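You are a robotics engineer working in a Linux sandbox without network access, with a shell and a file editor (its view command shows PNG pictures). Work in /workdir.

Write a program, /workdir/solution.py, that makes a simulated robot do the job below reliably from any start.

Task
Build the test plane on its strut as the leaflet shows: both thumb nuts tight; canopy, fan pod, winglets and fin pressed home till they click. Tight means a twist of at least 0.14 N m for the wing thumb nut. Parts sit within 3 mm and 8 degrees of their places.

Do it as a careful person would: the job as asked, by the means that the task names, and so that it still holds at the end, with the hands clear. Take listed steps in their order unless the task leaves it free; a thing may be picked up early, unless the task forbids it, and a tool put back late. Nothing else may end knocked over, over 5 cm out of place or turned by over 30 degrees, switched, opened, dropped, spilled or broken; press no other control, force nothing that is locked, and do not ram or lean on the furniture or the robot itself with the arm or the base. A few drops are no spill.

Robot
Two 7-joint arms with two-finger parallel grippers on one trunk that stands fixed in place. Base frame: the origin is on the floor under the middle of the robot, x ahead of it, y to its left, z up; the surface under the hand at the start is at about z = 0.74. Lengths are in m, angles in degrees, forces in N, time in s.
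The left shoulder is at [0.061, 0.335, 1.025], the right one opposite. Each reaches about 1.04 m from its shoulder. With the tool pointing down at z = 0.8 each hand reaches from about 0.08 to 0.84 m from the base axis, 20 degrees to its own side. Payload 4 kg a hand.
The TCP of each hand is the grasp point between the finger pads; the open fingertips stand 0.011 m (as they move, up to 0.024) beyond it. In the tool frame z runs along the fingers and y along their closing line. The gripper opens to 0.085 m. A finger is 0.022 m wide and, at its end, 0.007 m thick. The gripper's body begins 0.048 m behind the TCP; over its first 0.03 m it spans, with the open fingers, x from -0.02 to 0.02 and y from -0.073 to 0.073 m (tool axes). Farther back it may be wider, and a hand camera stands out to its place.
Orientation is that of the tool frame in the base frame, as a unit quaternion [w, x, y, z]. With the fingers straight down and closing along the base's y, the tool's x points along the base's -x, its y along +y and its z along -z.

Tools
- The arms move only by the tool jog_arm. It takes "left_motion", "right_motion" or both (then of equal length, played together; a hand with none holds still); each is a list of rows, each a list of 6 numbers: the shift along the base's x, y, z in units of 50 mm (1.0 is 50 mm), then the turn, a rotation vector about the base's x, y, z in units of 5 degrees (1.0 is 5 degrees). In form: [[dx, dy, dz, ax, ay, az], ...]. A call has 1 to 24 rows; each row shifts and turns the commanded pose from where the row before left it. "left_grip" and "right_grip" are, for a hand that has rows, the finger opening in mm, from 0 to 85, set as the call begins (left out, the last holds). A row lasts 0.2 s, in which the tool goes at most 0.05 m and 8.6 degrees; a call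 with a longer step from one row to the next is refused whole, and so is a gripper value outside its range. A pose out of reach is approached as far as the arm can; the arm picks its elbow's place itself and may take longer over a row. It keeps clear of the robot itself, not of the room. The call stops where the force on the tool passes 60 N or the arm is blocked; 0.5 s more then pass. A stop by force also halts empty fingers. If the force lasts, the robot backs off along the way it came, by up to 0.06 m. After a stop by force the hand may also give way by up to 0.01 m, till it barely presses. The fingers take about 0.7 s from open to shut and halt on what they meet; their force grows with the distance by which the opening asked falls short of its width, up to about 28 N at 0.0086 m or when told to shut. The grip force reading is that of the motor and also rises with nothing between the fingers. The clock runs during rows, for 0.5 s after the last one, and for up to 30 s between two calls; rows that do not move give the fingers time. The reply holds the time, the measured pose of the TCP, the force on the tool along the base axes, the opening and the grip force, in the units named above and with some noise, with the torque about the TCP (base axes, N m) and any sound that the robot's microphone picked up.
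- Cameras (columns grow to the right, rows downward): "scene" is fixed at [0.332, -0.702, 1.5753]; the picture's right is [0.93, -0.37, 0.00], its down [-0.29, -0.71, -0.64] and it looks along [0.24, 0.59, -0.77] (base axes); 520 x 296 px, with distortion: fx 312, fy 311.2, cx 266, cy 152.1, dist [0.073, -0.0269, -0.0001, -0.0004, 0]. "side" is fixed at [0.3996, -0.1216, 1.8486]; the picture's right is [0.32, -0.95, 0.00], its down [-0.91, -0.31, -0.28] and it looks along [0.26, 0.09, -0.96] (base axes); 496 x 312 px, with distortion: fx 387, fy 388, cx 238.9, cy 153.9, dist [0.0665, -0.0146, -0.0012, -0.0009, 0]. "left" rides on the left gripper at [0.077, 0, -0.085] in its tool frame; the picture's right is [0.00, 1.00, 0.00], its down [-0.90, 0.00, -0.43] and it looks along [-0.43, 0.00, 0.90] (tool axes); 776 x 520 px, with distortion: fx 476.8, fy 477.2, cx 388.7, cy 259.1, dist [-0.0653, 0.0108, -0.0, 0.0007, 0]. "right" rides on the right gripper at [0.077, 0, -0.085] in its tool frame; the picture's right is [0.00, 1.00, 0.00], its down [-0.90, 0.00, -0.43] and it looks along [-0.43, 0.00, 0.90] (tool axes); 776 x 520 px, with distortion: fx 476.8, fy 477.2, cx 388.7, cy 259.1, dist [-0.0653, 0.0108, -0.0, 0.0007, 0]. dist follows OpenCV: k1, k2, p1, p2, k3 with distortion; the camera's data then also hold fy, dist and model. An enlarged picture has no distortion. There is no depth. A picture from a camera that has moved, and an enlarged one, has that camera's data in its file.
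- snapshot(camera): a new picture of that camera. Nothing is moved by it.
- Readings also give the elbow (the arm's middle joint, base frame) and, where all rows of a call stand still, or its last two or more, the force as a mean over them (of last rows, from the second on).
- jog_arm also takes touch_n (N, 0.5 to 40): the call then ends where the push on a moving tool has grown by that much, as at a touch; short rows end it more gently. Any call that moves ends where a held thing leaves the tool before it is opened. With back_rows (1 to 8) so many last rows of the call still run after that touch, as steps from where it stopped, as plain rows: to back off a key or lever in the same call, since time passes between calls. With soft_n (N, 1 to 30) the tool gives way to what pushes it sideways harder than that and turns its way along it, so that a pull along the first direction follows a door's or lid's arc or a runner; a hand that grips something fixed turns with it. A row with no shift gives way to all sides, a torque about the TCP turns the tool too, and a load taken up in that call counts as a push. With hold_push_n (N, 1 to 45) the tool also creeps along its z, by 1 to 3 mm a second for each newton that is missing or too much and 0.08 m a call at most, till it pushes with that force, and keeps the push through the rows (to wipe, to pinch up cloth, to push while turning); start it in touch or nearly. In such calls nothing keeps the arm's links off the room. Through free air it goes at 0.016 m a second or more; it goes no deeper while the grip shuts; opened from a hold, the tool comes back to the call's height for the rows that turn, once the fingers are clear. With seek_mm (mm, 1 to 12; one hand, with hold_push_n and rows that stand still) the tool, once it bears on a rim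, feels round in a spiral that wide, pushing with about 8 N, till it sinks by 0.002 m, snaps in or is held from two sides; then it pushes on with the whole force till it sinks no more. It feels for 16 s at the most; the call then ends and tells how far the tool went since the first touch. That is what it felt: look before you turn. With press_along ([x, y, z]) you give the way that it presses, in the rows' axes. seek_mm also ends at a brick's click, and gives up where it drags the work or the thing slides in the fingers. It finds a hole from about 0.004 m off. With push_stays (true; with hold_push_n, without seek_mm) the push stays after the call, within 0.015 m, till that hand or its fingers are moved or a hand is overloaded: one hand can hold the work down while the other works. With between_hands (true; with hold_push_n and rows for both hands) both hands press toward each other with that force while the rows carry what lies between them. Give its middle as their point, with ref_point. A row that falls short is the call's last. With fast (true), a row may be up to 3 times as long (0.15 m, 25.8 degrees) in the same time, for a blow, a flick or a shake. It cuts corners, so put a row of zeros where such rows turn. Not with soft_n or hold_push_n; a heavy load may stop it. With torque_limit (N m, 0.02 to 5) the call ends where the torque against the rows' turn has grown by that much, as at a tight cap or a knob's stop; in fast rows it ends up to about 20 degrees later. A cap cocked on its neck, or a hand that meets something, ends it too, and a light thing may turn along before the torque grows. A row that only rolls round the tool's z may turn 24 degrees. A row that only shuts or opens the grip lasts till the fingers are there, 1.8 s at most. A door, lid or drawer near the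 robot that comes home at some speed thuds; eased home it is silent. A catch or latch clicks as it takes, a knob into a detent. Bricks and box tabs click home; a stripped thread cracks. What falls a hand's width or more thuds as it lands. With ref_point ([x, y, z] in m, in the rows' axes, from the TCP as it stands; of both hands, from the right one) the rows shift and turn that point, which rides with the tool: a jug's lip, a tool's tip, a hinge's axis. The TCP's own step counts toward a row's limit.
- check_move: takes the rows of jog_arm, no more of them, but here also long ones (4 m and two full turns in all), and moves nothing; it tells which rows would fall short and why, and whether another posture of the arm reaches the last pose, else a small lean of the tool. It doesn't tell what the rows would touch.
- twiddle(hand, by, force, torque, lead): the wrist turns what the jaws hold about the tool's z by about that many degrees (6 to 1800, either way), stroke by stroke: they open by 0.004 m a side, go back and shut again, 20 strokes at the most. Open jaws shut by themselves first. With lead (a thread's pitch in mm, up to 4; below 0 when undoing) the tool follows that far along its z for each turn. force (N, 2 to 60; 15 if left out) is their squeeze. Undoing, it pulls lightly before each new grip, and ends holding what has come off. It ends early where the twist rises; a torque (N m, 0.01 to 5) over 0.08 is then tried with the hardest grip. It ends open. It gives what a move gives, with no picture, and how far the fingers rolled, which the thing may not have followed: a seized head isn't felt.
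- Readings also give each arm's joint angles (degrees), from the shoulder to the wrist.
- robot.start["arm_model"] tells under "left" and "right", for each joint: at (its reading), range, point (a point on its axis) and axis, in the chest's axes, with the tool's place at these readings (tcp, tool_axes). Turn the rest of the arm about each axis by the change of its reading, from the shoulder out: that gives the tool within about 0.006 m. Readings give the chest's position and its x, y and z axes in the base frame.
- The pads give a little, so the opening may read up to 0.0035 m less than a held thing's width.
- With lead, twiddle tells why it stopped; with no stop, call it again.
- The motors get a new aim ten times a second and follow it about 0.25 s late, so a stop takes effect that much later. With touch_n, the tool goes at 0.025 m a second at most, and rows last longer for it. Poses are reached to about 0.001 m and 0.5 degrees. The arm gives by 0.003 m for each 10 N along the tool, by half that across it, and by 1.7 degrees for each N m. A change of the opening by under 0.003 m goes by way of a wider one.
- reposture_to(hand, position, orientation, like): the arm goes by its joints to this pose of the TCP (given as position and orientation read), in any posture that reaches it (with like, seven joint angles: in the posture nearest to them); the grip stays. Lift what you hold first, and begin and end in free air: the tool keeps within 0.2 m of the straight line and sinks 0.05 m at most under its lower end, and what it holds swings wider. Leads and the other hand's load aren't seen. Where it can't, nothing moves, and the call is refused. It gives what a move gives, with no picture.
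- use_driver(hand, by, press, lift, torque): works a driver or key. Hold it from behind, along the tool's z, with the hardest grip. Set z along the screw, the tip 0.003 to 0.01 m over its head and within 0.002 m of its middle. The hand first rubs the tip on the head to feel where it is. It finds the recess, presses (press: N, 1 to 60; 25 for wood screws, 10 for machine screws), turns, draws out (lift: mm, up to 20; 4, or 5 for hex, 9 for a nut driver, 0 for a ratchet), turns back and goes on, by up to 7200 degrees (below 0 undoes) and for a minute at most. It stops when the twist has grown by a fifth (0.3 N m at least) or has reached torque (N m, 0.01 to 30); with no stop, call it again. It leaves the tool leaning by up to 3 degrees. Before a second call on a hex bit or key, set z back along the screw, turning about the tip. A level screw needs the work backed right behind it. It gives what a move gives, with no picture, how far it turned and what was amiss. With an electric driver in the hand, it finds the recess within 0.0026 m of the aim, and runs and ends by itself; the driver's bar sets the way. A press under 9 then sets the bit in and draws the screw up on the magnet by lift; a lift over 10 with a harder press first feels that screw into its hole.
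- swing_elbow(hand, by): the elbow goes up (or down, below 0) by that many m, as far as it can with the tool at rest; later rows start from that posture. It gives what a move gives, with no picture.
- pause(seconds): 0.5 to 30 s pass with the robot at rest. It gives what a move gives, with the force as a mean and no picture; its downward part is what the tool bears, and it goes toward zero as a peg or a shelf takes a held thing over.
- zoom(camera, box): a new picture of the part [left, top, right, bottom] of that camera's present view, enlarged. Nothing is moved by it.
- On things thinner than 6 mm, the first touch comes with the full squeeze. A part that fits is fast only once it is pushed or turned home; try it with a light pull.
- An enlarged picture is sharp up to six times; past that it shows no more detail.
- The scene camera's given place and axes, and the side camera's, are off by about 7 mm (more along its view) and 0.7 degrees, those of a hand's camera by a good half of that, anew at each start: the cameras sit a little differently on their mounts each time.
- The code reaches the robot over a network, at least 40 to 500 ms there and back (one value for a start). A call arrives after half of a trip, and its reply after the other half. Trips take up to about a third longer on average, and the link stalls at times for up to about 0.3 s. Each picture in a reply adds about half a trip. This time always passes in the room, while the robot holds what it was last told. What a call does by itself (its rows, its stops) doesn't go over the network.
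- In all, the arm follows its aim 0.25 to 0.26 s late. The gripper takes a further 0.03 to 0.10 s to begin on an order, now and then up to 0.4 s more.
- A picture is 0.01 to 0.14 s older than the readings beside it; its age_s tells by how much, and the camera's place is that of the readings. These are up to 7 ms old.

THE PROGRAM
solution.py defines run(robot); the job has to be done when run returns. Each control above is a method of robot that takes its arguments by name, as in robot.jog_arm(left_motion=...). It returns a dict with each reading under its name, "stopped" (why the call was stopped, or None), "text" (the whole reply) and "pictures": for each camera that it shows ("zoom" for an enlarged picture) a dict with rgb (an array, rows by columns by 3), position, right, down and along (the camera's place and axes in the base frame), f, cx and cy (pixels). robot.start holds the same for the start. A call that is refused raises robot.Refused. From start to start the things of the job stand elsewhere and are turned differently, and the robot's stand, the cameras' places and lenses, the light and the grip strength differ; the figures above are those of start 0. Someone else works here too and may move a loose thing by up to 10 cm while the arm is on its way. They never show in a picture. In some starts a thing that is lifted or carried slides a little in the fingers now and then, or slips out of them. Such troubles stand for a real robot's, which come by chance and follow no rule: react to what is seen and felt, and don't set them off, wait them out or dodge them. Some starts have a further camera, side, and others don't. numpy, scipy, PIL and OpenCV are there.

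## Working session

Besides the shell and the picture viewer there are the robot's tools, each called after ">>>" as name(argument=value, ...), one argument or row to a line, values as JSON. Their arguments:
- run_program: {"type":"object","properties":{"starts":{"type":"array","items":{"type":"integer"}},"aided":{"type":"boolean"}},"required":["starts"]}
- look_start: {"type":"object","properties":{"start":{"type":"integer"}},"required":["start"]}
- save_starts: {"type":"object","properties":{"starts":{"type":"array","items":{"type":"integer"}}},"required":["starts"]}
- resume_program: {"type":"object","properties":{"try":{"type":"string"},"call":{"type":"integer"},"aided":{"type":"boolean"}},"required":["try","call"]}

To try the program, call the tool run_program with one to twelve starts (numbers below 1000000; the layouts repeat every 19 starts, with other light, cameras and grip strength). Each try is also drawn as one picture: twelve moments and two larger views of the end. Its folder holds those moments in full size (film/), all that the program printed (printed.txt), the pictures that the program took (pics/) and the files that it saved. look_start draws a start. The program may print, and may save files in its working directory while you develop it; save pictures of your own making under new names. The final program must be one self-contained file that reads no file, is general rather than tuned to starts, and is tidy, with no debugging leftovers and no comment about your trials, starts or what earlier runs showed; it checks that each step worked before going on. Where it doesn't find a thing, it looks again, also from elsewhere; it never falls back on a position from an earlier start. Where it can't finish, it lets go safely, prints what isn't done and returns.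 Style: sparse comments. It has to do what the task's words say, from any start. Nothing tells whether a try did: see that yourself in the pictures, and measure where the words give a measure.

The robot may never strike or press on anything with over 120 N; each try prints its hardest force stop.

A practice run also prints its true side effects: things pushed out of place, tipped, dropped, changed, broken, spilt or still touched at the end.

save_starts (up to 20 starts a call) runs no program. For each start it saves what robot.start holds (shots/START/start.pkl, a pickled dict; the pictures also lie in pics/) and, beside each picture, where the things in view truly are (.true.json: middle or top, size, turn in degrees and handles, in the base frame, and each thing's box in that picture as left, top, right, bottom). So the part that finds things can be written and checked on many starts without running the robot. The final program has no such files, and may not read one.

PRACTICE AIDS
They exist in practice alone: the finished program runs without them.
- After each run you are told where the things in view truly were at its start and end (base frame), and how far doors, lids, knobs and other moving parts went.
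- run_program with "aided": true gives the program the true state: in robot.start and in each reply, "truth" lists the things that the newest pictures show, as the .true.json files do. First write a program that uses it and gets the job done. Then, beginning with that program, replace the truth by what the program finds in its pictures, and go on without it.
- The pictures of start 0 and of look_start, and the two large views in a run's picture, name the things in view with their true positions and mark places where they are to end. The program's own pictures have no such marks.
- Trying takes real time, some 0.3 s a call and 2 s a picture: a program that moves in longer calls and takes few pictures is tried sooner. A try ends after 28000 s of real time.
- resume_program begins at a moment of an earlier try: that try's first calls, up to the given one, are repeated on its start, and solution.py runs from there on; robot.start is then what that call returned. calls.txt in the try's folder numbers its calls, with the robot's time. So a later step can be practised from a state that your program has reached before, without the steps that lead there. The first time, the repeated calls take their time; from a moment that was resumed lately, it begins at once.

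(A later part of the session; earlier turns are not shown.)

```bash
cd /workdir && cat src/e_scene.py
```

```text
# ------------------------------------------------------------------- scene

ON_TABLE = np.array([5e-3, 5e-3, 2e-4, 1e-5, 1e-5, 0.15])
IN_RACK = np.array([1e-3, 1e-3, 2e-4, 0.01, 0.01, 0.01])
ANY_WAY = np.array([5e-3, 5e-3, 8e-3, 0.2, 0.2, 0.1])
FALLEN = np.repeat([5e-3, 0.2], 3)
PROPPED = {"wing", "tailplane"}
ROUND, PLATES = {"thumb nut", "aerial"}, {"winglet", "fin"}
TWO_ENDED = {"servo", "canopy", "wing", "tailplane", "fan pod"}
RACK_SLOTS = [(kind, pose([0, y * MM, z * MM]))
              for kind, y, z in (("fin", 0, 4.8), ("winglet", -44.5, 11), ("winglet", -88, 11), ("aerial", -130, 8))]
RACK_DEPTH, KIT_RADIUS = 14 * MM, 0.62


class Part:
    """`T` is None while it is lost or in a hand; `views` show it where it is; `depth` is how far it is in a slot."""

    def __init__(self, kind):
        self.kind, self.shape = kind, SHAPES[kind]
        self.mounted, self.fell, self.hold, self.doubts = False, False, None, 0
        self.lose(None)

    @property
    def centre(self):
        return apply(self.T, self.shape.middle)

    @property
    def stances(self):
        if self.kind in ROUND:
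            return {round(up[2], 1): np.r_[norm(up[:2]), 0, up[2]] for up in self.shape.stances}.values()
        return self.shape.stances

    def lose(self, near):
        self.T, self.views, self.last_seen, self.depth = None, [], near, 0.0
        self.studied = self.sought = False


@functools.cache
def twins(kind):
    """The turns about its length after which a part has the same outline."""
    step = {"nose weight": 90, "battery": 180, "receiver": 180, "tailplane": 180}.get(kind, 360)
    return [turned(pose(), turn(EX, a), SHAPES[kind].middle) for a in range(0, 360, step)]


def turning(kind, A, B):
    return angle(A[:3, 2], B[:3, 2]) if kind in ROUND else apart(A, B)[1]


def shown_share(view, shape, T, others):
    points = apply(T, shape.skin[::len(shape.skin) // 40 + 1])
    return 1 - view.hidden(points, others).mean()


def best_views(views, shape, T, others, most=4):
    merits = [shown_share(v, shape, T, others) ** 2 * np.sqrt(v.f[0] / norm(T[:3, 3] - v.T[:3, 3])) for v in views]
    return [views[i] for i in np.argsort(merits)[::-1][:most] if merits[i] > 2]


def sweep(view, free, shape, colours, point):
    """The upright pose that agrees best with a patch of colour, after its score."""
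    guesses = [onto_blob(view, free, shape, shape.resting(EZ, yaw, point), colours, point)
               for yaw in np.arange(0, 360, 6 if shape.radius > 0.1 else 15)]
    return max(((likeness([(view, free)], shape, T)[0], T) for T in guesses), key=lambda guess: guess[0])


def attitudes(step):
    """Turns that cover all ways of lying."""
    tilts = np.arange(0, 181, 30)
    return [turn(EZ, yaw) @ turn(EX, tilt) @ turn(EZ, spin) for tilt in tilts for yaw in range(0, 360, step)
            for spin in np.linspace(0, 360, [1, 8, 12, 12, 12, 8, 1][tilt // 30], endpoint=False)]


def find_fuselage(views):
    sights = [(view, view.uncovered([])) for view in views]
    level = TABLE_Z + DECK_HEIGHT
    guesses = [pose(point - turn(EZ, yaw) @ [0.093, 0, 0], turn(EZ, yaw)) for view, free in sights
               for area, point in blobs(view, free, ["wood"], level, False) if 2e-3 < area < 5e-3 for yaw in range(0, 360, 6)]
    scores = [likeness(sights, FUSELAGE, T, False)[0] for T in guesses]
    return guesses[np.argmax(scores)] if max(scores, default=0) > 0.55 else None


def calibrate(views, T):
    """Fits the fuselage and the mount of the camera that took the views."""
    mount, best = views[0].mount, None
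    for shift in [0 * EX] + [s * 6 * MM * axis for axis in (EX, EY, EZ) for s in (1, -1)]:
        mount[:] = pose(shift)
        fit = fit_edges(views, FUSELAGE, T, [5e-3, 5e-3, 3e-4, 1e-5, 1e-5, 0.02],
                        [16, 13, 10, 8, 6, 5, 4, 3, 2, 1.5, 1, 1], mount_slack=np.repeat([4e-3, 8e-3], 3))
        if best is None or fit.score > best[0].score:
            best = fit, mount.copy()
        if fit.score > 0.53:
            break
    mount[:] = best[1]
    return best[0]


class Floor:
    """Where bare mat was seen, and how high the unknown things beside it may be."""
    CELL, CORNER, SIZE = 4 * MM, np.array([0.1, -1.1]), (290, 600)

    def __init__(self, views, known):
        cells = np.moveaxis(np.indices(self.SIZE), 0, -1) * self.CELL + self.CORNER
        self.points = np.dstack([cells, np.full(self.SIZE, TABLE_Z)])
        self.bare, taken = np.zeros((2,) + self.SIZE, bool)
        for view in views:
            pixels = view.project(self.points)
            seen = view.inside(pixels) & (norm(self.points - view.T[:3, 3]) < 0.9)
            x, y = pixels[seen].round().astype(int).T
            mat = view.colours == CODE["mat"]
            light = view.tones(0.7)[..., 0]
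            sure = mat & (light > np.median(light[mat]) - 0.35) if mat.any() else mat
            self.bare[seen] |= cv2.erode(sure.astype(np.uint8), np.ones((3, 3)))[y, x] > 0
            taken[seen] |= (view.uncovered(known) & ~mat)[y, x]
        taken = cv2.morphologyEx((taken & ~self.bare).astype(np.uint8), cv2.MORPH_OPEN, np.ones((2, 2))) > 0
        self.raise_over(taken)

    def raise_over(self, taken):
        # A thing may rise away from the robot as steeply as the leaflet does; past the mat's ends there may be a wall.
        depth = np.cumsum(taken, 0)
        depth -= np.maximum.accumulate(depth * self.bare, 0)
        height = taken * (16 * MM + 1.45 * self.CELL * np.maximum(depth - 4, 0)) * (np.cumsum(self.bare, 0) > 0)
        height[:, self.bare.sum(0) < 10] = 1
        self.top = TABLE_Z + cv2.dilate(height, np.ones((3, 3)))

    def cell(self, points):
        index = np.clip(np.round((points[..., :2] - self.CORNER) / self.CELL), 0, np.array(self.SIZE) - 1).astype(int)
        return index[..., 0], index[..., 1]

    def on_mat(self, point):
        i, j = self.cell(point)
        return self.bare[i - 8:i + 9, j - 8:j + 9].any()

    def gap_under(self, points):
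        return (points[:, 2] - self.top[self.cell(points)]).min()

    def room(self, things):
        """For each cell, the distance to the nearest that is not bare mat."""
        bare = (self.bare & (self.top <= TABLE_Z)).astype(np.uint8)
        for shape, T in things:
            for solid in shape.solids:
                cv2.fillConvexPoly(bare, cv2.convexHull(np.c_[self.cell(apply(T, solid.corners))[::-1]].astype(np.int32)), 0)
        return cv2.distanceTransform(bare, cv2.DIST_L2, 5) * self.CELL


class Scene:
    """What is known of the fuselage, the rack, the parts and the mat around them."""

    def __init__(self, plane, places):
        self.plane, self.rack, self.places, self.filled = plane, None, places, {}
        kinds = ["wing", "tailplane", "canopy", "battery", "fan pod", "servo", "servo", "receiver", "nose weight",
                 "thumb nut", "thumb nut"] + [kind for kind, _ in RACK_SLOTS]
        self.parts = [Part(kind) for kind in kinds]
        self.traces, self.floor = [], None

    def things(self, but=()):
        fixed = [(FUSELAGE, self.plane)] + [(RACK, self.rack)] * (self.rack is not None)
        return fixed + [(p.shape, p.T) for p in self.parts if p.T is not None and p not in but]

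    def base(self, place):
        """The shape and pose of the thing that carries the place."""
        if place.base is None:
            return FUSELAGE, self.plane
        part = self.filled.get(place.base)
        return SHAPES[place.base.kind], self.seat(place.base) if part is None else part.T

    def seat(self, place):
        return self.base(place)[1] @ place.T

    def planned(self, before=None):
        """The parts still to be mounted, in their places."""
        places = itertools.takewhile(lambda place: place is not before, self.places)
        return [(SHAPES[place.kind], self.seat(place)) for place in places if place not in self.filled]

    def settle(self, part, T, views, depth=0.0):
        part.T, part.views, part.depth = T, list(views), depth
        self.traces.append((part.shape, T))

    def fill(self, place, part):
        part.mounted, self.filled[place] = True, part

    def empty(self, place):
        if place in self.filled:
            self.filled.pop(place).mounted = False

    def find_rack(self, views):
        others = self.things()
        for view in views:
            free = view.uncovered(others)
            for area, point in blobs(view, free, ["dark", "red", "navy"], TABLE_Z + 17 * MM):
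                if not 0.0095 < area < 0.02 or norm(point - self.plane[:3, 3]) > KIT_RADIUS:
                    continue
                score, T = sweep(view, free, RACK, ["dark"], point)
                if score < 0.5:
                    continue
                seen = best_views(views, RACK, T, others)
                T = fit_edges(seen, RACK, T, ON_TABLE, [10, 6, 4], others).T
                fits = [fit_edges(seen, RACK, start @ pose(EY * along * MM), ON_TABLE, [5, 3, 2, 1.5], others)
                        for start in (T, turned(T, turn(EZ, 180), apply(T, RACK.middle))) for along in range(-24, 25, 8)]
                sights = [(v, v.uncovered(others)) for v in seen]
                fit = max(fits, key=lambda fit: 2 * fit.score + sum(
                    likeness(sights, SHAPES[kind], fit.T @ slot, False)[0] for kind, slot in RACK_SLOTS if kind != "aerial"))
                if fit.score > 0.35:
                    self.rack = fit.T
                    return

    def find_racked(self, part, views):
        """Looks for the part in the slots of its kind that no other part fills."""
        others = self.things([part])
        for T in [self.rack @ slot for kind, slot in RACK_SLOTS if kind == part.kind and self.rack is not None]:
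            seen = best_views(views, part.shape, T, others)
            fit = fit_edges(seen, part.shape, T, IN_RACK, [2, 1.5, 1], others)
            alike = likeness([(v, v.uncovered([t for t in others if t[0] is not RACK])) for v in seen], part.shape, T, False)[0]
            vacant = all(norm(P[:3, 3] - T[:3, 3]) > 0.02 for shape, P in others if shape is part.shape)
            if alike > 0.55 and fit.score > 0.32 and vacant:
                return self.settle(part, T, views, RACK_DEPTH)

    def refit(self, part, T, views, reaches):
        others = self.things([part])
        if part.kind in PROPPED and not part.depth:
            fit = fit_edges(views, part.shape, T, ANY_WAY, reaches, others)
            if angle(fit.T[:3, 2], EZ) > 6 or fit.T[2, 3] > TABLE_Z + 5 * MM:
                return fit
            T, reaches = part.shape.landed(fit.T, EZ), reaches[-4:]
        slack = (IN_RACK if part.depth else ON_TABLE) * np.r_[[1] * 5, part.kind not in ROUND or T[2, 2] ** 2 < 0.9]
        return fit_edges(views, part.shape, T, slack, reaches, others)

    def either_end(self, part, T, views, reaches):
        """The fits from the pose and from its half turn, the better first."""
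        fit = self.refit(part, T, views, reaches)
        if part.kind not in TWO_ENDED or abs(fit.T[2, 2]) < 0.7:
            return fit, fit
        other = self.refit(part, turned(fit.T, turn(fit.T[:3, 2], 180), apply(fit.T, part.shape.middle)), views, reaches)
        return (fit, other) if fit.score >= other.score else (other, fit)

    def check(self, part, view):
        """Refines the part's pose from a close view; tells whether it is still there."""
        others = self.things([part])
        if shown_share(view, part.shape, part.T, others) < 0.3:
            return True
        earlier = best_views(part.views, part.shape, part.T, others, 2) if part.kind in PROPPED else []
        fit = self.refit(part, part.T, [view] + earlier, [3, 2, 1.5, 1, 0.7])
        free = view.uncovered([thing for thing in others if not (part.depth and thing[0] in (RACK, FUSELAGE))])
        alike, area = likeness([(view, free)], part.shape, fit.T, not part.depth)
        if area > 60 * MM ** 2 and (alike < 0.5 or fit.score < (0.35 if part.kind in PROPPED else 0.55) * 0.8 ** part.doubts):
            part.doubts += 1
            return False
        self.settle(part, fit.T, part.views + [view], part.depth)
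        return True

    def aligned(self, place, view, others, but=()):
        """The pose of the place's base as this view shows it."""
        shape, T = self.base(place)
        mounted = [(p.shape, p.T) for p in self.parts if p.mounted and p not in but and p.shape is not shape]
        if place.base is None:
            return fit_edges([view], joined([(shape, T)] + mounted, T), T, [1e-3, 1e-3, 1e-4, 1e-5, 1e-5, 1e-3],
                             [2, 1.5, 1, 0.7], others).T
        return fit_edges([view], shape, T, [1e-3, 1e-3, 2e-4, 1e-5, 1e-5, 4e-3], [2.5, 1.5, 1, 0.7], others + mounted).T

    def in_place(self, part, place, view):
        """The part's pose in or just over its place, measured against the base; None if it is not to be seen there."""
        seen = self.aligned(place, view, [(part.shape, part.T)], [part]) @ inv(self.base(place)[1])
        others = [(shape, seen @ P) for shape, P in self.things([part])]
        slack = [6e-4, 6e-4, 1e-3, 0.02, 0.02, 0.01 * (part.kind not in ROUND)]
        fits = [fit_edges([view], part.shape, shifted(seen @ part.T, lift * MM * EZ), slack, [2, 1.5, 1, 0.7], others)
                for lift in (0, 3, 6, 9)]
        fit = max(fits, key=lambda fit: fit.score + 0.12 * (fit is fits[0]))
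        alike = likeness([(view, view.uncovered([]))], part.shape, fit.T, False)[0]
        return inv(seen) @ fit.T if fit.score > 0.45 and fit.count > 15 and alike > 0.25 else None

    def recognise(self, part, views):
        """Looks for the part, upright on the mat, among the patches of colour that nothing else accounts for."""
        shape, others = part.shape, self.things([part])
        colours = {s.colour for s in shape.solids}
        free = {view: view.uncovered(others) for view in views}
        seeds = [(abs(np.log(area / shape.size)), view, point) for view in views
                 for area, point in blobs(view, free[view], colours, TABLE_Z + 12 * MM)
                 if 0.25 < area / shape.size < 2.5 and norm(point - self.plane[:3, 3]) < KIT_RADIUS]
        best, tried = (0, None), []
        for _, view, point in sorted(seeds, key=lambda seed: seed[0]):
            if sum(norm(point - p) < 0.02 for p in tried) > 1 or best[0] > 1.4:
                continue
            tried.append(point)
            score, T = sweep(view, free[view], shape, colours, point)
            if score > 0.4:
                seen = best_views(views, shape, T, others)
                reaches = [12, 9, 6, 4, 3, 2, 1.5, 1] if part.kind in PROPPED else [4, 3, 2, 1.5, 1]
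                fit = self.either_end(part, T, seen, reaches)[0]
                alike = likeness([(v, free[v]) for v in seen], shape, fit.T)[0]
                if alike > 0.6 and alike + fit.score > best[0]:
                    best = alike + fit.score, fit.T
        if best[0] > 1.0:
            self.settle(part, best[1], views)

    def sights(self, part, views, level):
        """The views with their pixels in which nothing else can hide the part at that level, or be taken for it."""
        kin = set().union(*(group for group in KIN if part.shape.colour in group))
        covers = [(piece, T) for shape, T in self.things([part]) for piece in shape.pieces
                  if piece.colour in kin or apply(T, piece.corners)[:, 2].max() > level]
        return [(view, view.uncovered(covers)) for view in views]

    def rays(self, part, view):
        """The unexplained patches of the part's colour: the rays through them to the table, and their relative sizes."""
        eye, shape = view.T[:3, 3], part.shape
        return [(eye, point - eye, area / shape.size) for level in (TABLE_Z, np.inf)
                for area, point in blobs(*self.sights(part, [view], level)[0], [shape.colour], TABLE_Z, False)
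                if 0.12 < area / shape.size < 5]

    def sightings(self, part, rays, earlier):
        """Points where the rays meet earlier ones, or mat that used to be bare, the likeliest first."""
        shape, found, points = part.shape, [], []
        for (a, u, size_a), (b, v, size_b) in itertools.product(rays, earlier):
            if norm(a - b) > 0.04 and angle(u, v) > 12:
                s, t = np.linalg.lstsq(np.c_[u, -v], b - a, rcond=None)[0]
                point, miss = (a + s * u + b + t * v) / 2, norm(a + s * u - b - t * v) / (0.3 * shape.radius + 2 * MM)
                if miss < 1 and TABLE_Z - 5 * MM < point[2] < 0.89 and self.floor.on_mat(point):
                    found.append((miss + np.abs(np.log([size_a * s * s, size_b * t * t])).sum(), point))
        for eye, way, size in rays:
            point = eye + way * (1 + 8 * MM / way[2])
            if self.floor.bare[self.floor.cell(point)] and size > 0.25:
                found.append((2 + 2 * abs(np.log(size)), point))
        for _, point in sorted(found, key=lambda pair: pair[0]):
            if all(norm(point - other) > 0.6 * shape.radius for other in points):
                points.append(point)
        return points

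    def guesses(self, part, point, views):
        """The poses at the point that agree best with the views, on the table and in any attitude, with their scores."""
        shape, step = part.shape, 10 if part.shape.radius > 0.06 else 20
        centre = np.vstack([piece.skin for piece in shape.pieces if piece.colour == shape.colour]).mean(0)
        sights = self.sights(part, [view.coarse(point, shape.radius / 25) for view in views], point[2])
        lying = [shape.resting(up, yaw, point) for up in part.stances for yaw in range(0, 360, step // 2)]
        lying = [shifted(T, (point - apply(T, centre)) * [1, 1, 0]) for T in lying]
        lying = [T for T in lying if abs(apply(T, centre)[2] - point[2]) < 6 * MM + 0.3 * shape.radius]
        loose = [pose(point - R @ centre, R) for R in attitudes(step)]
        depths = [TABLE_Z - apply(T, shape.corners)[:, 2].min() for T in loose]
        loose = [shifted(T, EZ * max(depth, 0)) for T, depth in zip(loose, depths) if depth < 4 * MM + 0.3 * shape.radius]
        found = [], []
        for poses, best in zip((lying, loose), found):
            for score, T in sorted(((likeness(sights, shape, T, False)[0], T) for T in poses), key=lambda guess: -guess[0])[:150]:
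                if len(best) < 12 and all(turning(part.kind, T, other @ twin) > 25 for _, other in best for twin in twins(part.kind)):
                    best.append((score, T))
        return found

    def identify(self, part, point, views):
        """Settles how the part lies near the point from two close views, if a pose fits them."""
        shape, others, fits = part.shape, self.things([part]), []
        seen = self.sightings(part, *(self.rays(part, view) for view in views))
        point = next((other for other in seen if norm(other - point) < 0.025 + shape.radius / 2), point)
        sights = self.sights(part, [view.coarse(point, shape.radius / 50) for view in views], point[2])
        reaches = [max(shape.radius / MM * share, 2) for share in (0.25, 0.2, 0.14, 0.1, 0.06, 0.03)] + [1.5, 1, 0.7]
        props = np.vstack([apply(T, other.skin) for other, T in others])

        def attempt(T, lying, least=0.45):
            if likeness(sights, shape, T, False)[0] > least:
                fit = fit_edges(views, shape, T, ON_TABLE if lying else FALLEN, reaches, others)
                sunk = max(TABLE_Z - 1.5 * MM - apply(fit.T, shape.corners)[:, 2].min(), 0)
                propped = part.kind == "fan pod" or shape.distance(apply(inv(fit.T), props)) < 4 * MM
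                merit = fit.score + likeness(sights, shape, fit.T, False)[0] - 50 * sunk
                fits.append((merit - (0 if lying else 0.06 if propped else 0.2), fit))

        def best():
            return max(fits, key=lambda rated: rated[0])

        for guesses, lying in zip(self.guesses(part, point, views), (True, False)):
            for _, T in guesses:
                attempt(T, lying, 0.2)
        merit = 0
        while fits and best()[0] > max(merit + 0.04, 0.7):
            merit, fit = best()
            for R in [*Rotation.create_group("O").as_matrix(), *(turn(axis, 20) for axis in np.r_[np.eye(3), -np.eye(3)])]:
                attempt(fit.T @ turned(pose(), R, shape.middle), False)
            T = best()[1].T
            for up in [max(shape.stances, key=lambda up: up @ T[2, :3]), *part.stances]:
                attempt(shape.landed(T, up), True)
        if merit > 1.15 and best()[1].score > 0.55:
            T = max((best()[1].T @ twin for twin in twins(part.kind)), key=lambda T: T[2, 2])
            if part.kind in ROUND:
                T = T @ pose(R=turn(EZ, heading(T[2, :3])))
            self.settle(part, T, views)
```

```bash
cd /workdir && cat src/f_plan.py
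```

```text
# ---------------------------------------------------------------- planning

# The closing direction (degrees from the part's x) and its roll, the width, the middle of the grip, and a cost.
Pinch = collections.namedtuple("Pinch", "direction width middle cost roll", defaults=(0, 0))
ALL_ROUND = range(0, 180, 15)
PINCHES = {
    "nose weight": [Pinch(90, 22, (0, 0, 13)), Pinch(0, 14, (0, 0, 13), 0.1)],
    "battery": [Pinch(90, 23, (0, 0, 17)), Pinch(0, 44, (0, 0, 17), 0.2)],
    "receiver": [Pinch(90, 24, (0, 0, 17)), Pinch(0, 14, (0, 0, 17), 0.1)],
    "servo": [Pinch(90, 11.8, (2, 0, 14)), Pinch(0, 32, (0, 0, 18), 1)] + [Pinch(a, 11.8, (5.5, 0, 32), 1.2) for a in (0, 90)],
    "canopy": [Pinch(90, 38, (x, 0, 11), abs(x) / 30) for x in (0, -25, 25)],
    "tailplane": [Pinch(0, 40.4, (0, y, 9), abs(y) / 24) for y in (0, 14, -14, 24, -24)],
    "wing": [Pinch(90, 18, (-2, 0, 20)), Pinch(0, 40.5, (-2.2, 0, 20), 0.4)],
    "thumb nut": [Pinch(a, 19.7, (0, 0, 12)) for a in ALL_ROUND],
    "winglet": [Pinch(90, 4, (-5, 0, 24)), Pinch(0, 22, (-10.4, 0, 27), 0.7, 23), Pinch(0, 25, (-7, 0, 19), 0.8, 23)],
    "fan pod": [Pinch(90, 30, (-2, 0, 31)), Pinch(0, 41.1, (0.5, 0, 31), 0.3)],
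    "aerial": [Pinch(a, 9.8, (0, 0, 21)) for a in ALL_ROUND],
    "fin": [Pinch(90, 4, (-6, 0, 38)), Pinch(0, 29, (-8.7, 0, 45), 0.7, 14.5)],
}
# By how many degrees the closing line may be rolled and turned off a pinch when a part is only shifted.
ASKEW = {"nose weight": (10, 45), "battery": (20, 45), "receiver": (10, 45), "servo": (10, 45), "canopy": (30, 15),
         "tailplane": (30, 15), "wing": (10, 15), "thumb nut": (20, 0), "fan pod": (0, 45)}
# What may point up as a fallen part is set down on its way to standing upright, and once it has come to rest.
SIDES = [(up, up) for up in (EX, -EX, EY, -EY)]
HALFWAY = {"nose weight": SIDES, "battery": SIDES, "receiver": SIDES, "servo": SIDES[2:], "fan pod": SIDES[2:],
           "thumb nut": [(turn(EZ, a) @ EX,) * 2 for a in range(0, 360, 30)],
           "canopy": [(turn(EY, a) @ EZ, EZ) for a in (65, -65)],
           **dict.fromkeys(PLATES, [(EY, EY), (turn(EX, -12) @ EZ, EY)])}
PAD = np.array([(s * x, 0, z) for s in (1, -1) for x, z in ((7, 9), (9.8, 7.8), (11, 5), (11, -28))]) * MM


class Place:
    """Where a part goes on its base (mm). It enters by `depth`, the pads keep `low` over the part's foot, and it
    is let go `short` of its place. A part that clicks can be pressed at the point `press`."""

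    def __init__(self, kind, base, at, depth, low, short=0, spins=(0,), press=None):
        self.kind, self.base, self.T = kind, base, pose(np.array(at) * MM)
        self.depth, self.low, self.short = depth * MM, low * MM, short * MM
        self.spins, self.press, self.clicks = spins, press, press is not None


def leaflet():
    """The places in the order of the leaflet's steps."""
    either, round_ = (0, 180), range(0, 360, 30)
    tailplane = Place("tailplane", None, (TAIL_X, 0, 0), 8, 0.5)
    wing = Place("wing", None, (STUD_X, 0, 0), 22, 10)
    return [Place("nose weight", None, (127.35, 0, -7), 12.3, 12, 2.5, either),
            Place("battery", None, (93.05, 0, -13.7), 19, 17, 4, either),
            Place("receiver", None, (58.8, 0, -13.7), 19, 17, 4, either),
            *[Place("servo", None, (x, 0, -15), 15, 17.5) for x in (-56.35, -92.4)],
            Place("canopy", None, (93.05, 0, 0), 16, 3, press=(0, 0, 23)),
            tailplane, wing,
            *[Place("thumb nut", None, (STUD_X, y, 9.2), 13, 3.5, 4.9, round_) for y in (STUD_Y, -STUD_Y)],
            *[Place("winglet", wing, (-4.1, y, 4.4), 6.3, 7.5, press=(-12.5, 0, 38.1)) for y in (-141.2, 141.2)],
            Place("fan pod", wing, (-2.1, 0, 12.2), 10.4, 18, press=(-2, 0, 46)),
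            Place("aerial", None, (-117.5, 0, -9.6), 9.6, 12, 0, round_),
            Place("fin", tailplane, (0, 0, -7.9), 12.4, 22, press=(-12, 0, 68.5))]


class Grasp:
    """A pose of the tool in a part's frame. A grasp that is not `square` to the part only serves to shift it."""

    def __init__(self, T, width, cost, square=True):
        self.T, self.width, self.cost, self.square = T, width, cost, square

    def fitted(self, shape):
        """The grasp centred on what lies between the pads, if they would hold that."""
        if self.square:
            return self
        points = apply(inv(self.T), shape.skin) / MM - [0, 0, tip_beyond(self.width)]
        held, beside = (points[within(points, [-9 - m, -42, -35], [9 + m, 42, m - 1.5])] for m in (0, 3))
        if not len(held):
            return None
        held, beside = (p[np.abs(p[:, 1]) < self.width / 2 + 12] for p in (held, beside))
        low, high = held[:, 1].min(initial=0), held[:, 1].max(initial=0)
        if not low < -2 < 2 < high or high - low < 0.6 * self.width or np.ptp(beside[:, 1]) > high - low + 2.5:
            return None
        if abs(held[held[:, 1] > high - 0.7, 2].mean() - held[held[:, 1] < low + 0.7, 2].mean()) > 0.7 * (high - low):
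            return None
        shift = 0, (low + high) / 2, tip_beyond(self.width) - tip_beyond(high - low)
        return Grasp(self.T @ pose(np.array(shift) * MM), high - low, self.cost, False)


def grasps(part, ups, low=None, askew=((0, 0, 0),)):
    """The part's pinches at all leans. The pads keep off a table under each of `ups`, and over the level `low`."""
    floors = [(up, (part.shape.corners @ up).min() + 0.7 * MM) for up in ups] + [(EZ, low)] * (low is not None)
    leans = np.array([[turn(EY, lean) @ turn(EZ, flip) @ UPRIGHT for flip in (0, 180)] for lean in range(-180, 180, 5)])
    found = []
    for (direction, width, middle, cost, own_roll), (roll, skew, slide) in itertools.product(PINCHES[part.kind], askew):
        square = not (roll or skew or slide)
        R = turn(EZ, direction - 90 + skew) @ turn(EX, own_roll + roll) @ leans[::2 - square].reshape(-1, 3, 3)
        R = R[np.all([-R[:, :, 2] @ up > np.cos(np.radians(STEEPEST)) for up, _ in floors], 0)]
        if part.kind in ROUND and square:
            R = R[np.all([np.abs(R[:, :, 1] @ up) < 0.1 for up in ups if abs(up[2]) < 0.9] + [np.ones(len(R))], 0)]
        pads = np.vstack([PAD + EY * side * (width / 2 + 11) * MM for side in (1, -1)])
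        at = (middle + slide * R[:, :, 0]) * MM
        for up, level in floors * 2:
            way = up - R[:, :, 1] * (R[:, :, 1] @ up)[:, None]
            at += way * (np.maximum(level - at @ up - (up @ R @ pads.T).min(1), 0) / (way @ up))[:, None]
        at += R[:, :, 2] * (9 - tip_beyond(width)) * MM
        cost += abs(roll) / 25 + abs(skew) / 60 + abs(slide) / 15 + 0.5 * (not square)
        body = gripper(round(width + 8)).corners.T
        clear = np.all([at @ up + (up @ R @ body).min(1) > level - 0.7 * MM for up, level in floors[:len(ups)]], 0)
        found += [Grasp(pose(p, r), width, cost, square) for p, r in zip(at[clear], R[clear])]
    return found


def stands(kind, lying):
    """What may point up as a part is next set down, and after that."""
    best = EY if kind in PLATES else EZ
    ways = [(EZ, EZ)] * (kind in ASKEW) + HALFWAY.get(kind, [])
    return [(up, landed) for up, landed in ways if up is EZ or angle(up, best) < angle(lying, best) - 30]


def steps(poses):
    """Poses along straight lines, closely spaced where the tool is low."""
    found = []
    for A, B in zip(poses, poses[1:]):
        n = int(norm(B[:3, 3] - A[:3, 3]) / (9 * MM if A[2, 3] < poses[0][2, 3] + 0.022 else 18 * MM)) + 1
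        found += [shifted(A, (B - A)[:3, 3] * i / n) for i in range(1, n + 1)]
    return found


class Way:
    """Poses of the tool from a part outwards, with the opening of the fingers."""

    def __init__(self, poses, opening, cost):
        self.poses, self.opening, self.cost = poses, opening, cost


class Space:
    """The room that the things leave for a hand and its load."""
    ROOMY = 5 * MM

    def __init__(self, things, floor):
        self.points = np.vstack([apply(T, shape.skin) for shape, T in things])
        self.floor = floor

    def gap(self, poses, shape, least, on_floor=None):
        """The least gap of the shape at poses that differ by shifts; the search ends once it is under `least`."""
        gap, R = self.ROOMY, poses[0][:3, :3]
        sample = shape.sample @ R.T
        if on_floor is not None and any(self.floor.gap_under(sample + T[:3, 3]) < on_floor for T in poses):
            return -1
        points, shifts = self.points @ R, np.array([T[:3, 3] for T in poses]) @ R
        points = points[within(points, shape.corners.min(0) + shifts.min(0) - gap, shape.corners.max(0) + shifts.max(0) + gap)]
        for solid in shape.solids:
            low, high = solid.corners.min(0), solid.corners.max(0)
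            swept = points[within(points, low + shifts.min(0) - gap, high + shifts.max(0) + gap)]
            for shift in shifts if len(swept) else ():
                near = swept[within(swept, low + shift - gap, high + shift + gap)] - shift
                gap = np.min((near @ solid.planes[:, :3].T + solid.planes[:, 3]).max(1), initial=gap)
                if gap < least:
                    return gap
        return gap

    def cramp(self, gap):
        return (1 - gap / self.ROOMY) ** 2

    def open_way(self, hand, T, width, extras=(14, 8)):
        """How open fingers get to and from a pose."""
        back, best = -T[:3, 2], None
        routes = [[0.07 * back]]
        if back[2] < 0.99:
            aside = unit(back * [1, 1, 0])
            routes += [[0.07 * EZ], [0.07 * aside + 4 * MM * EZ], [0.02 * back, 0.06 * aside + 0.03 * back],
                       [0.01 * back, 0.15 * aside + 0.01 * back]]
        if self.gap([T], gripper(round(width)), 0.2 * MM, 0.2 * MM) < 0.2 * MM:
            return None
        for (i, opening), (j, route) in itertools.product(enumerate(round(width + e) for e in extras), enumerate(routes)):
            cost = 0.3 * i + 0.1 * j
            if best is None or cost < best.cost:
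                poses = [T, shifted(T, route[0] * 0.025 / norm(route[0]))] + [shifted(T, shift) for shift in route]
                poses = [T] + [hand.within_reach(P) for P in poses[1 + (len(route) > 1):]]
                gap = self.gap([T, *steps(poses + [hand.overhead(poses[-1])])], gripper(opening), 1 * MM, 0)
                if gap >= 1 * MM and (best is None or cost + self.cramp(gap) < best.cost):
                    best = Way(poses, opening, cost + self.cramp(gap))
        return best

    def laden_way(self, hand, T, grasp, shape, depth=0.0):
        """How a held part gets clear: straight up, or a little up and then aside."""
        rise = max(depth, 3 * MM) + 4 * MM
        routes = [[(rise + 0.012) * EZ]]
        if not depth:
            sides = sorted((turn(EZ, a) @ EX for a in range(0, 360, 30)), key=lambda side: side @ T[:3, 2])
            routes += [[z * EZ, z * EZ + far * side] for far in (0.04, 0.08) for z in (0.02, 8 * MM) for side in sides]
            routes += [[4 * MM * EZ, 4 * MM * EZ + 0.15 * side] for side in sides[:3]]
        for i, route in enumerate(routes):
            poses = [T] + [shifted(T, shift) for shift in route]
            if min(map(hand.spare, poses)) < 4 * MM:
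                continue
            path = steps(poses + [hand.overhead(poses[-1])])
            clear = [P @ inv(grasp.T) for P in path if P[2, 3] > poses[1][2, 3] - (1e-6 if i else 0.012)]
            gap = self.gap(clear, shape, 1.5 * MM, 0 if i else None)
            if gap >= 1.5 * MM:
                gap = min(gap + 2 * MM, self.gap(path, gripper(round(grasp.width)), 1 * MM, 0))
                if gap >= 1 * MM:
                    return Way(poses, grasp.width, 0.4 * (i > 0) + 0.5 * self.cramp(gap))
        return None

    def visit(self, hand, grasp, shape, T, depth=0.0, extras=(14, 8)):
        """The ways with open and with laden fingers for a part that stands at T."""
        empty = self.open_way(hand, T @ grasp.T, grasp.width, extras)
        laden = empty and self.laden_way(hand, T @ grasp.T, grasp, shape, depth)
        return laden and (empty, laden)


class Move:
    """One hand takes a part to `goal`, a place or a spot on the mat. Without a grasp, it drags the part there."""

    def __init__(self, hand, grasp, pick, goal, put, cost, offset=None):
        self.hand, self.grasp, self.pick, self.goal, self.put, self.offset = hand, grasp, pick, goal, put, offset
        self.cost, self.landing = cost + sum(way.cost for way in pick + put), goal


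class Planner:
    def __init__(self, scene, hands):
        self.scene, self.hands = scene, hands

    def space(self, part, without=(), extra=()):
        return Space(self.scene.things([part, *without]) + list(extra), self.scene.floor)

    def endings(self, part, place, up):
        """The grasps with which the arms can bring the part to its place, with the turn it then has there."""
        seat = shifted(self.scene.seat(place), place.short * EZ)
        choice, found = [g for g in grasps(part, [up], place.low) if g.cost < 1], []
        for hand, spin in itertools.product(self.hands, place.spins) if choice else ():
            offset = pose(R=turn(EZ, spin))
            costs = hand.strain(seat @ offset @ np.array([g.T for g in choice]))
            found += [(cost + g.cost, hand, g, offset, seat @ offset) for cost, g in zip(costs, choice) if cost < np.inf]
        return sorted(found, key=lambda ending: ending[0])

    def rated(self, options, T):
        """(cost, hand, grasp, ...) tuples, in order of cost once the strain of taking the part at T is added."""
        found = []
        for hand in self.hands:
            own = [option for option in options if option[1] is hand]
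            costs = hand.strain(T @ np.array([option[2].T for option in own])) if own else ()
            found += [(option[0] + cost, *option[1:]) for option, cost in zip(own, costs) if cost < np.inf]
        return sorted(found, key=lambda option: option[0])

    def direct(self, part, T, place, space, endings, limit=np.inf):
        """The best single carry from T to the place, if there is one under the limit."""
        best, picks = None, {}
        for cost, hand, grasp, offset, goal in self.rated(endings, T):
            if cost >= limit:
                break
            if (hand, grasp) not in picks:
                picks[hand, grasp] = space.visit(hand, grasp, part.shape, T, part.depth)
            pick = picks[hand, grasp]
            put = pick and space.visit(hand, grasp, part.shape, goal, place.depth - place.short + 3 * MM, (8,))
            if put:
                move = Move(hand, grasp, pick, goal, put, cost, offset)
                if move.cost < limit:
                    best, limit = move, move.cost - 0.1
        return best

    def picks(self, part, space, up, most=6):
        """The best ways of lifting the part that let it be set down again with `up` upwards."""
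        roll, skew = ASKEW.get(part.kind, (0, 0))
        ups, found = [part.T[2, :3]] + [up] * int(angle(part.T[2, :3], up) > 30), []
        ways = sorted(itertools.product(range(-roll, roll + 1, 10), range(-skew, skew + 1, 15), (0, 6, -6)), key=any)
        for askew in ways[:1], ways[1:] * (len(ups) == 1):
            options = [(g.cost + angle(g.T[:3, 2], -up) / 100, hand, g)
                       for g in grasps(part, ups, None, askew) for hand in self.hands]
            for cost, hand, grasp in self.rated(options, part.T):
                if len(found) >= most and cost > min(pick[0] for pick in found):
                    break
                grasp = grasp.fitted(part.shape)
                pick = grasp and space.visit(hand, grasp, part.shape, part.T)
                if pick:
                    found.append((cost + pick[0].cost + pick[1].cost, hand, grasp, pick))
            if min((pick[0] for pick in found), default=9) < 1:
                break
        return sorted(found, key=lambda pick: pick[0])[:most]

    def spots(self, part, hand, towards):
        """Roomy spots on the mat in easy reach of the hand, those nearest to a point first."""
        floor = self.scene.floor
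        room = floor.room(self.scene.things([part]) + self.scene.planned())[::5, ::5].ravel()
        points = floor.points[::5, ::5].reshape(-1, 3)
        need = 0.035 + min(part.shape.radius, 0.05)
        cost = norm(points - towards) + 4 * np.maximum(need + 0.03 - room, 0)
        cost[(room < need - 0.015) | (np.abs(norm(points[:, :2] - hand.shoulder[:2]) - 0.54) > 0.2)] = np.inf
        for _ in range(8):
            if cost.min() < np.inf:
                point = points[cost.argmin()]
                cost[norm(points - point) < 0.05] = np.inf
                yield point

    def placings(self, part, space, hand, grasp, carried, landed, spots, onward=()):
        """Poses at the spots to set the part down in, with their ways; those first that ease the onward grasps."""
        options = []
        for i, point in enumerate(spots):
            goals = np.array([part.shape.resting(carried, yaw, point) for yaw in range(0, 360, 30)])
            for goal, strain in zip(goals, hand.strain(goals @ grasp.T)):
                if strain < np.inf:
                    options.append((strain + (self.rated(onward, part.shape.landed(goal, landed)) + [(9,)])[0][0] + i / 30, goal))
        for _, goal in sorted(options, key=lambda option: option[0])[:8]:
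            put = space.visit(hand, grasp, part.shape, goal, extras=(14,))
            if put:
                yield goal, put

    def relay(self, part, place, without=()):
        """A carry to a spot on the mat from which the part gets to its place, or at least nearer to that."""
        space, later = self.space(part, without), self.space(part, without, self.scene.planned(place))
        shape, lying, fallback = part.shape, part.T[2, :3], None
        spots = {hand: list(self.spots(part, hand, np.r_[0.5, self.scene.seat(place)[1, 3] / 2, TABLE_Z])) for hand in self.hands}
        rest = max(part.stances, key=lambda up: up @ lying)
        for up, landed in stands(part.kind, lying) + [(lying, rest)] * int(angle(lying, EZ) > 30):
            picks = [] if fallback and up is lying else self.picks(part, space, up)
            endings = picks and self.endings(part, place, landed)
            turns = [(3 + g.cost, hand, g, *stand) for stand in stands(part.kind, landed) if picks and landed is not EZ
                     for g in grasps(part, [landed, stand[0]]) for hand in self.hands]
            for onward, (cost, hand, grasp, pick) in itertools.product(filter(None, (endings[:60], turns)), picks):
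                for goal, put in self.placings(part, space, hand, grasp, up if grasp.square else lying, landed, spots[hand], onward):
                    move = Move(hand, grasp, pick, goal, put, cost - pick[0].cost - pick[1].cost)
                    move.landing = shape.landed(goal, landed)
                    if onward is turns:
                        costs = (c for c, h, g, *stand in self.rated(turns, move.landing)[:6] if later.visit(h, g, shape, move.landing)
                                 and any(self.placings(part, later, h, g, *stand, spots[h])))
                    else:
                        costs = (m.cost for m in [self.direct(part, move.landing, place, later, endings)] if m)
                    for more in costs:
                        move.cost += more
                        return move
                    if angle(lying, landed) > 30 or norm(goal[:3, 3] - part.T[:3, 3]) > 0.1:
                        fallback = fallback or move
        if fallback:
            fallback.cost += 9
        return fallback

    def drag(self, part):
        """A pull with the fingertips on top of the part, out to where there is more room."""
        space, floor, fingers = self.space(part), self.scene.floor, gripper(0)
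        skin = apply(part.T, part.shape.skin)
        top = skin[skin[:, 2] > skin[:, 2].max() - 1.5 * MM]
        spots = [top.mean(0) + 0.5 * (top[(top @ side).argmax()] - top.mean(0)) * far
                 for far, side in ((0, EX), (1, EX), (1, -EX), (1, EY), (1, -EY))]
        touches = []
        for lean, yaw, spin in itertools.product(range(0, 61, 15), range(0, 360, 15), range(0, 360, 45)):
            R = turn(EZ, yaw) @ turn(EY, lean) @ turn(EZ, spin) @ UPRIGHT
            tips = fingers.corners @ R.T
            tip = tips[tips[:, 2] < tips[:, 2].min() + 0.5 * MM].mean(0)
            if (lean or not spin) and norm(tip) < 0.03:
                touches += [(0.5 * (i > 0), pose(spot + 3 * MM * EZ - tip, R)) for i, spot in enumerate(spots)]
        room, pulls = floor.room(self.scene.things([part])), []
        for far, yaw in itertools.product((0.04, 0.07, 0.1), range(0, 360, 20)):
            pull = turn(EZ, yaw) @ EX * far
            path = [shifted(part.T, pull * u + 2 * MM * EZ) for u in np.linspace(0.15, 1, 10)]
            if space.gap(path, part.shape, 0, 0) >= 0:
                easy = min(abs(norm((part.centre + pull - hand.shoulder)[:2]) - 0.54) for hand in self.hands)
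                gain = 40 * min(room[floor.cell(part.centre + pull)], 0.06) - 10 * pull @ part.T[:3, 2]
                pulls.append((8 * (far + easy) - gain, pull))
        pulls = sorted(pulls, key=lambda rated: rated[0])[:12]
        options = [(cost + touch[0], hand, touch[1]) for hand in self.hands
                   for cost, touch in zip(hand.strain(np.array([T for _, T in touches])), touches) if cost < np.inf]
        moves = []
        for cost, hand, T in sorted(options, key=lambda option: option[0]):
            way = space.open_way(hand, T, 0, (0,))
            for more, pull in pulls if way else ():
                end = shifted(T, pull)
                out = hand.strain(end) < np.inf and space.gap(steps([T, end]), fingers, 1 * MM, 0) >= 1 * MM \
                    and space.open_way(hand, end, 0, (0,))
                if out:
                    moves.append(Move(hand, None, (way,), shifted(part.T, pull), (out,), cost + more))
                    break
            if len(moves) > 11:
                break
        return min(moves, key=lambda move: move.cost, default=None)

    def next_move(self, part, place, without=()):
        endings = self.endings(part, place, part.T[2, :3])
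        move = self.direct(part, part.T, place, self.space(part, without), endings)
        if (move is None or move.cost > 2) and not part.depth:
            relay = self.relay(part, place, without)
            if relay and (move is None or relay.cost + 0.7 < move.cost):
                return relay
        return move

    def place_for(self, part):
        return next(p for p in self.scene.places if p.kind == part.kind and p not in self.scene.filled)

    def loose(self, point, radius):
        """The parts that lie within a radius of a point, the nearest first."""
        gaps = [(norm(apply(p.T, p.shape.sample)[:, :2] - point[:2]).min(), p) for p in self.scene.parts
                if p.T is not None and not p.mounted and not p.depth]
        return [p for gap, p in sorted(gaps, key=lambda pair: pair[0]) if gap < radius]

    def clearing(self, part, place):
        """A part to be shifted first, with its move: one that the mounted part would shut in."""
        seat = self.scene.seat(place)
        outline = apply(seat, part.shape.sample)
        for other in self.loose(seat[:3, 3], part.shape.radius + 0.09) if part.kind in PROPPED else ():
            if other is not part and norm(outline[:, :2] - other.centre[:2]).min() < 0.09:
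                then = self.picks(other, self.space(other, [part], [(part.shape, seat)]), EZ, 1)
                if then and then[0][0] < 0.8:
                    continue
                now = self.picks(other, self.space(other), EZ, 1)
                move = now and (not then or then[0][0] > now[0][0] + 0.4) and self.relay(other, self.place_for(other))
                if move:
                    return other, move
        return None

    def choose(self, place):
        """The part to be moved next for this place, with its move."""
        parts = [p for p in self.scene.parts if p.kind == place.kind and p.T is not None and not p.mounted]
        moves = [(part, move) for part in parts for move in [self.next_move(part, place)] if move]
        if moves:
            part, move = min(moves, key=lambda pair: pair[1].cost)
            return (move.offset is not None and self.clearing(part, place)) or (part, move)
        for part in parts:
            for other in self.loose(part.centre, part.shape.radius + 0.08):
                if other is not part and self.next_move(part, place, [other]):
                    move = self.relay(other, self.place_for(other))
                    if move:
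                        return other, move
        return next(((part, move) for part in parts if not part.depth for move in [self.drag(part)] if move), None)
```

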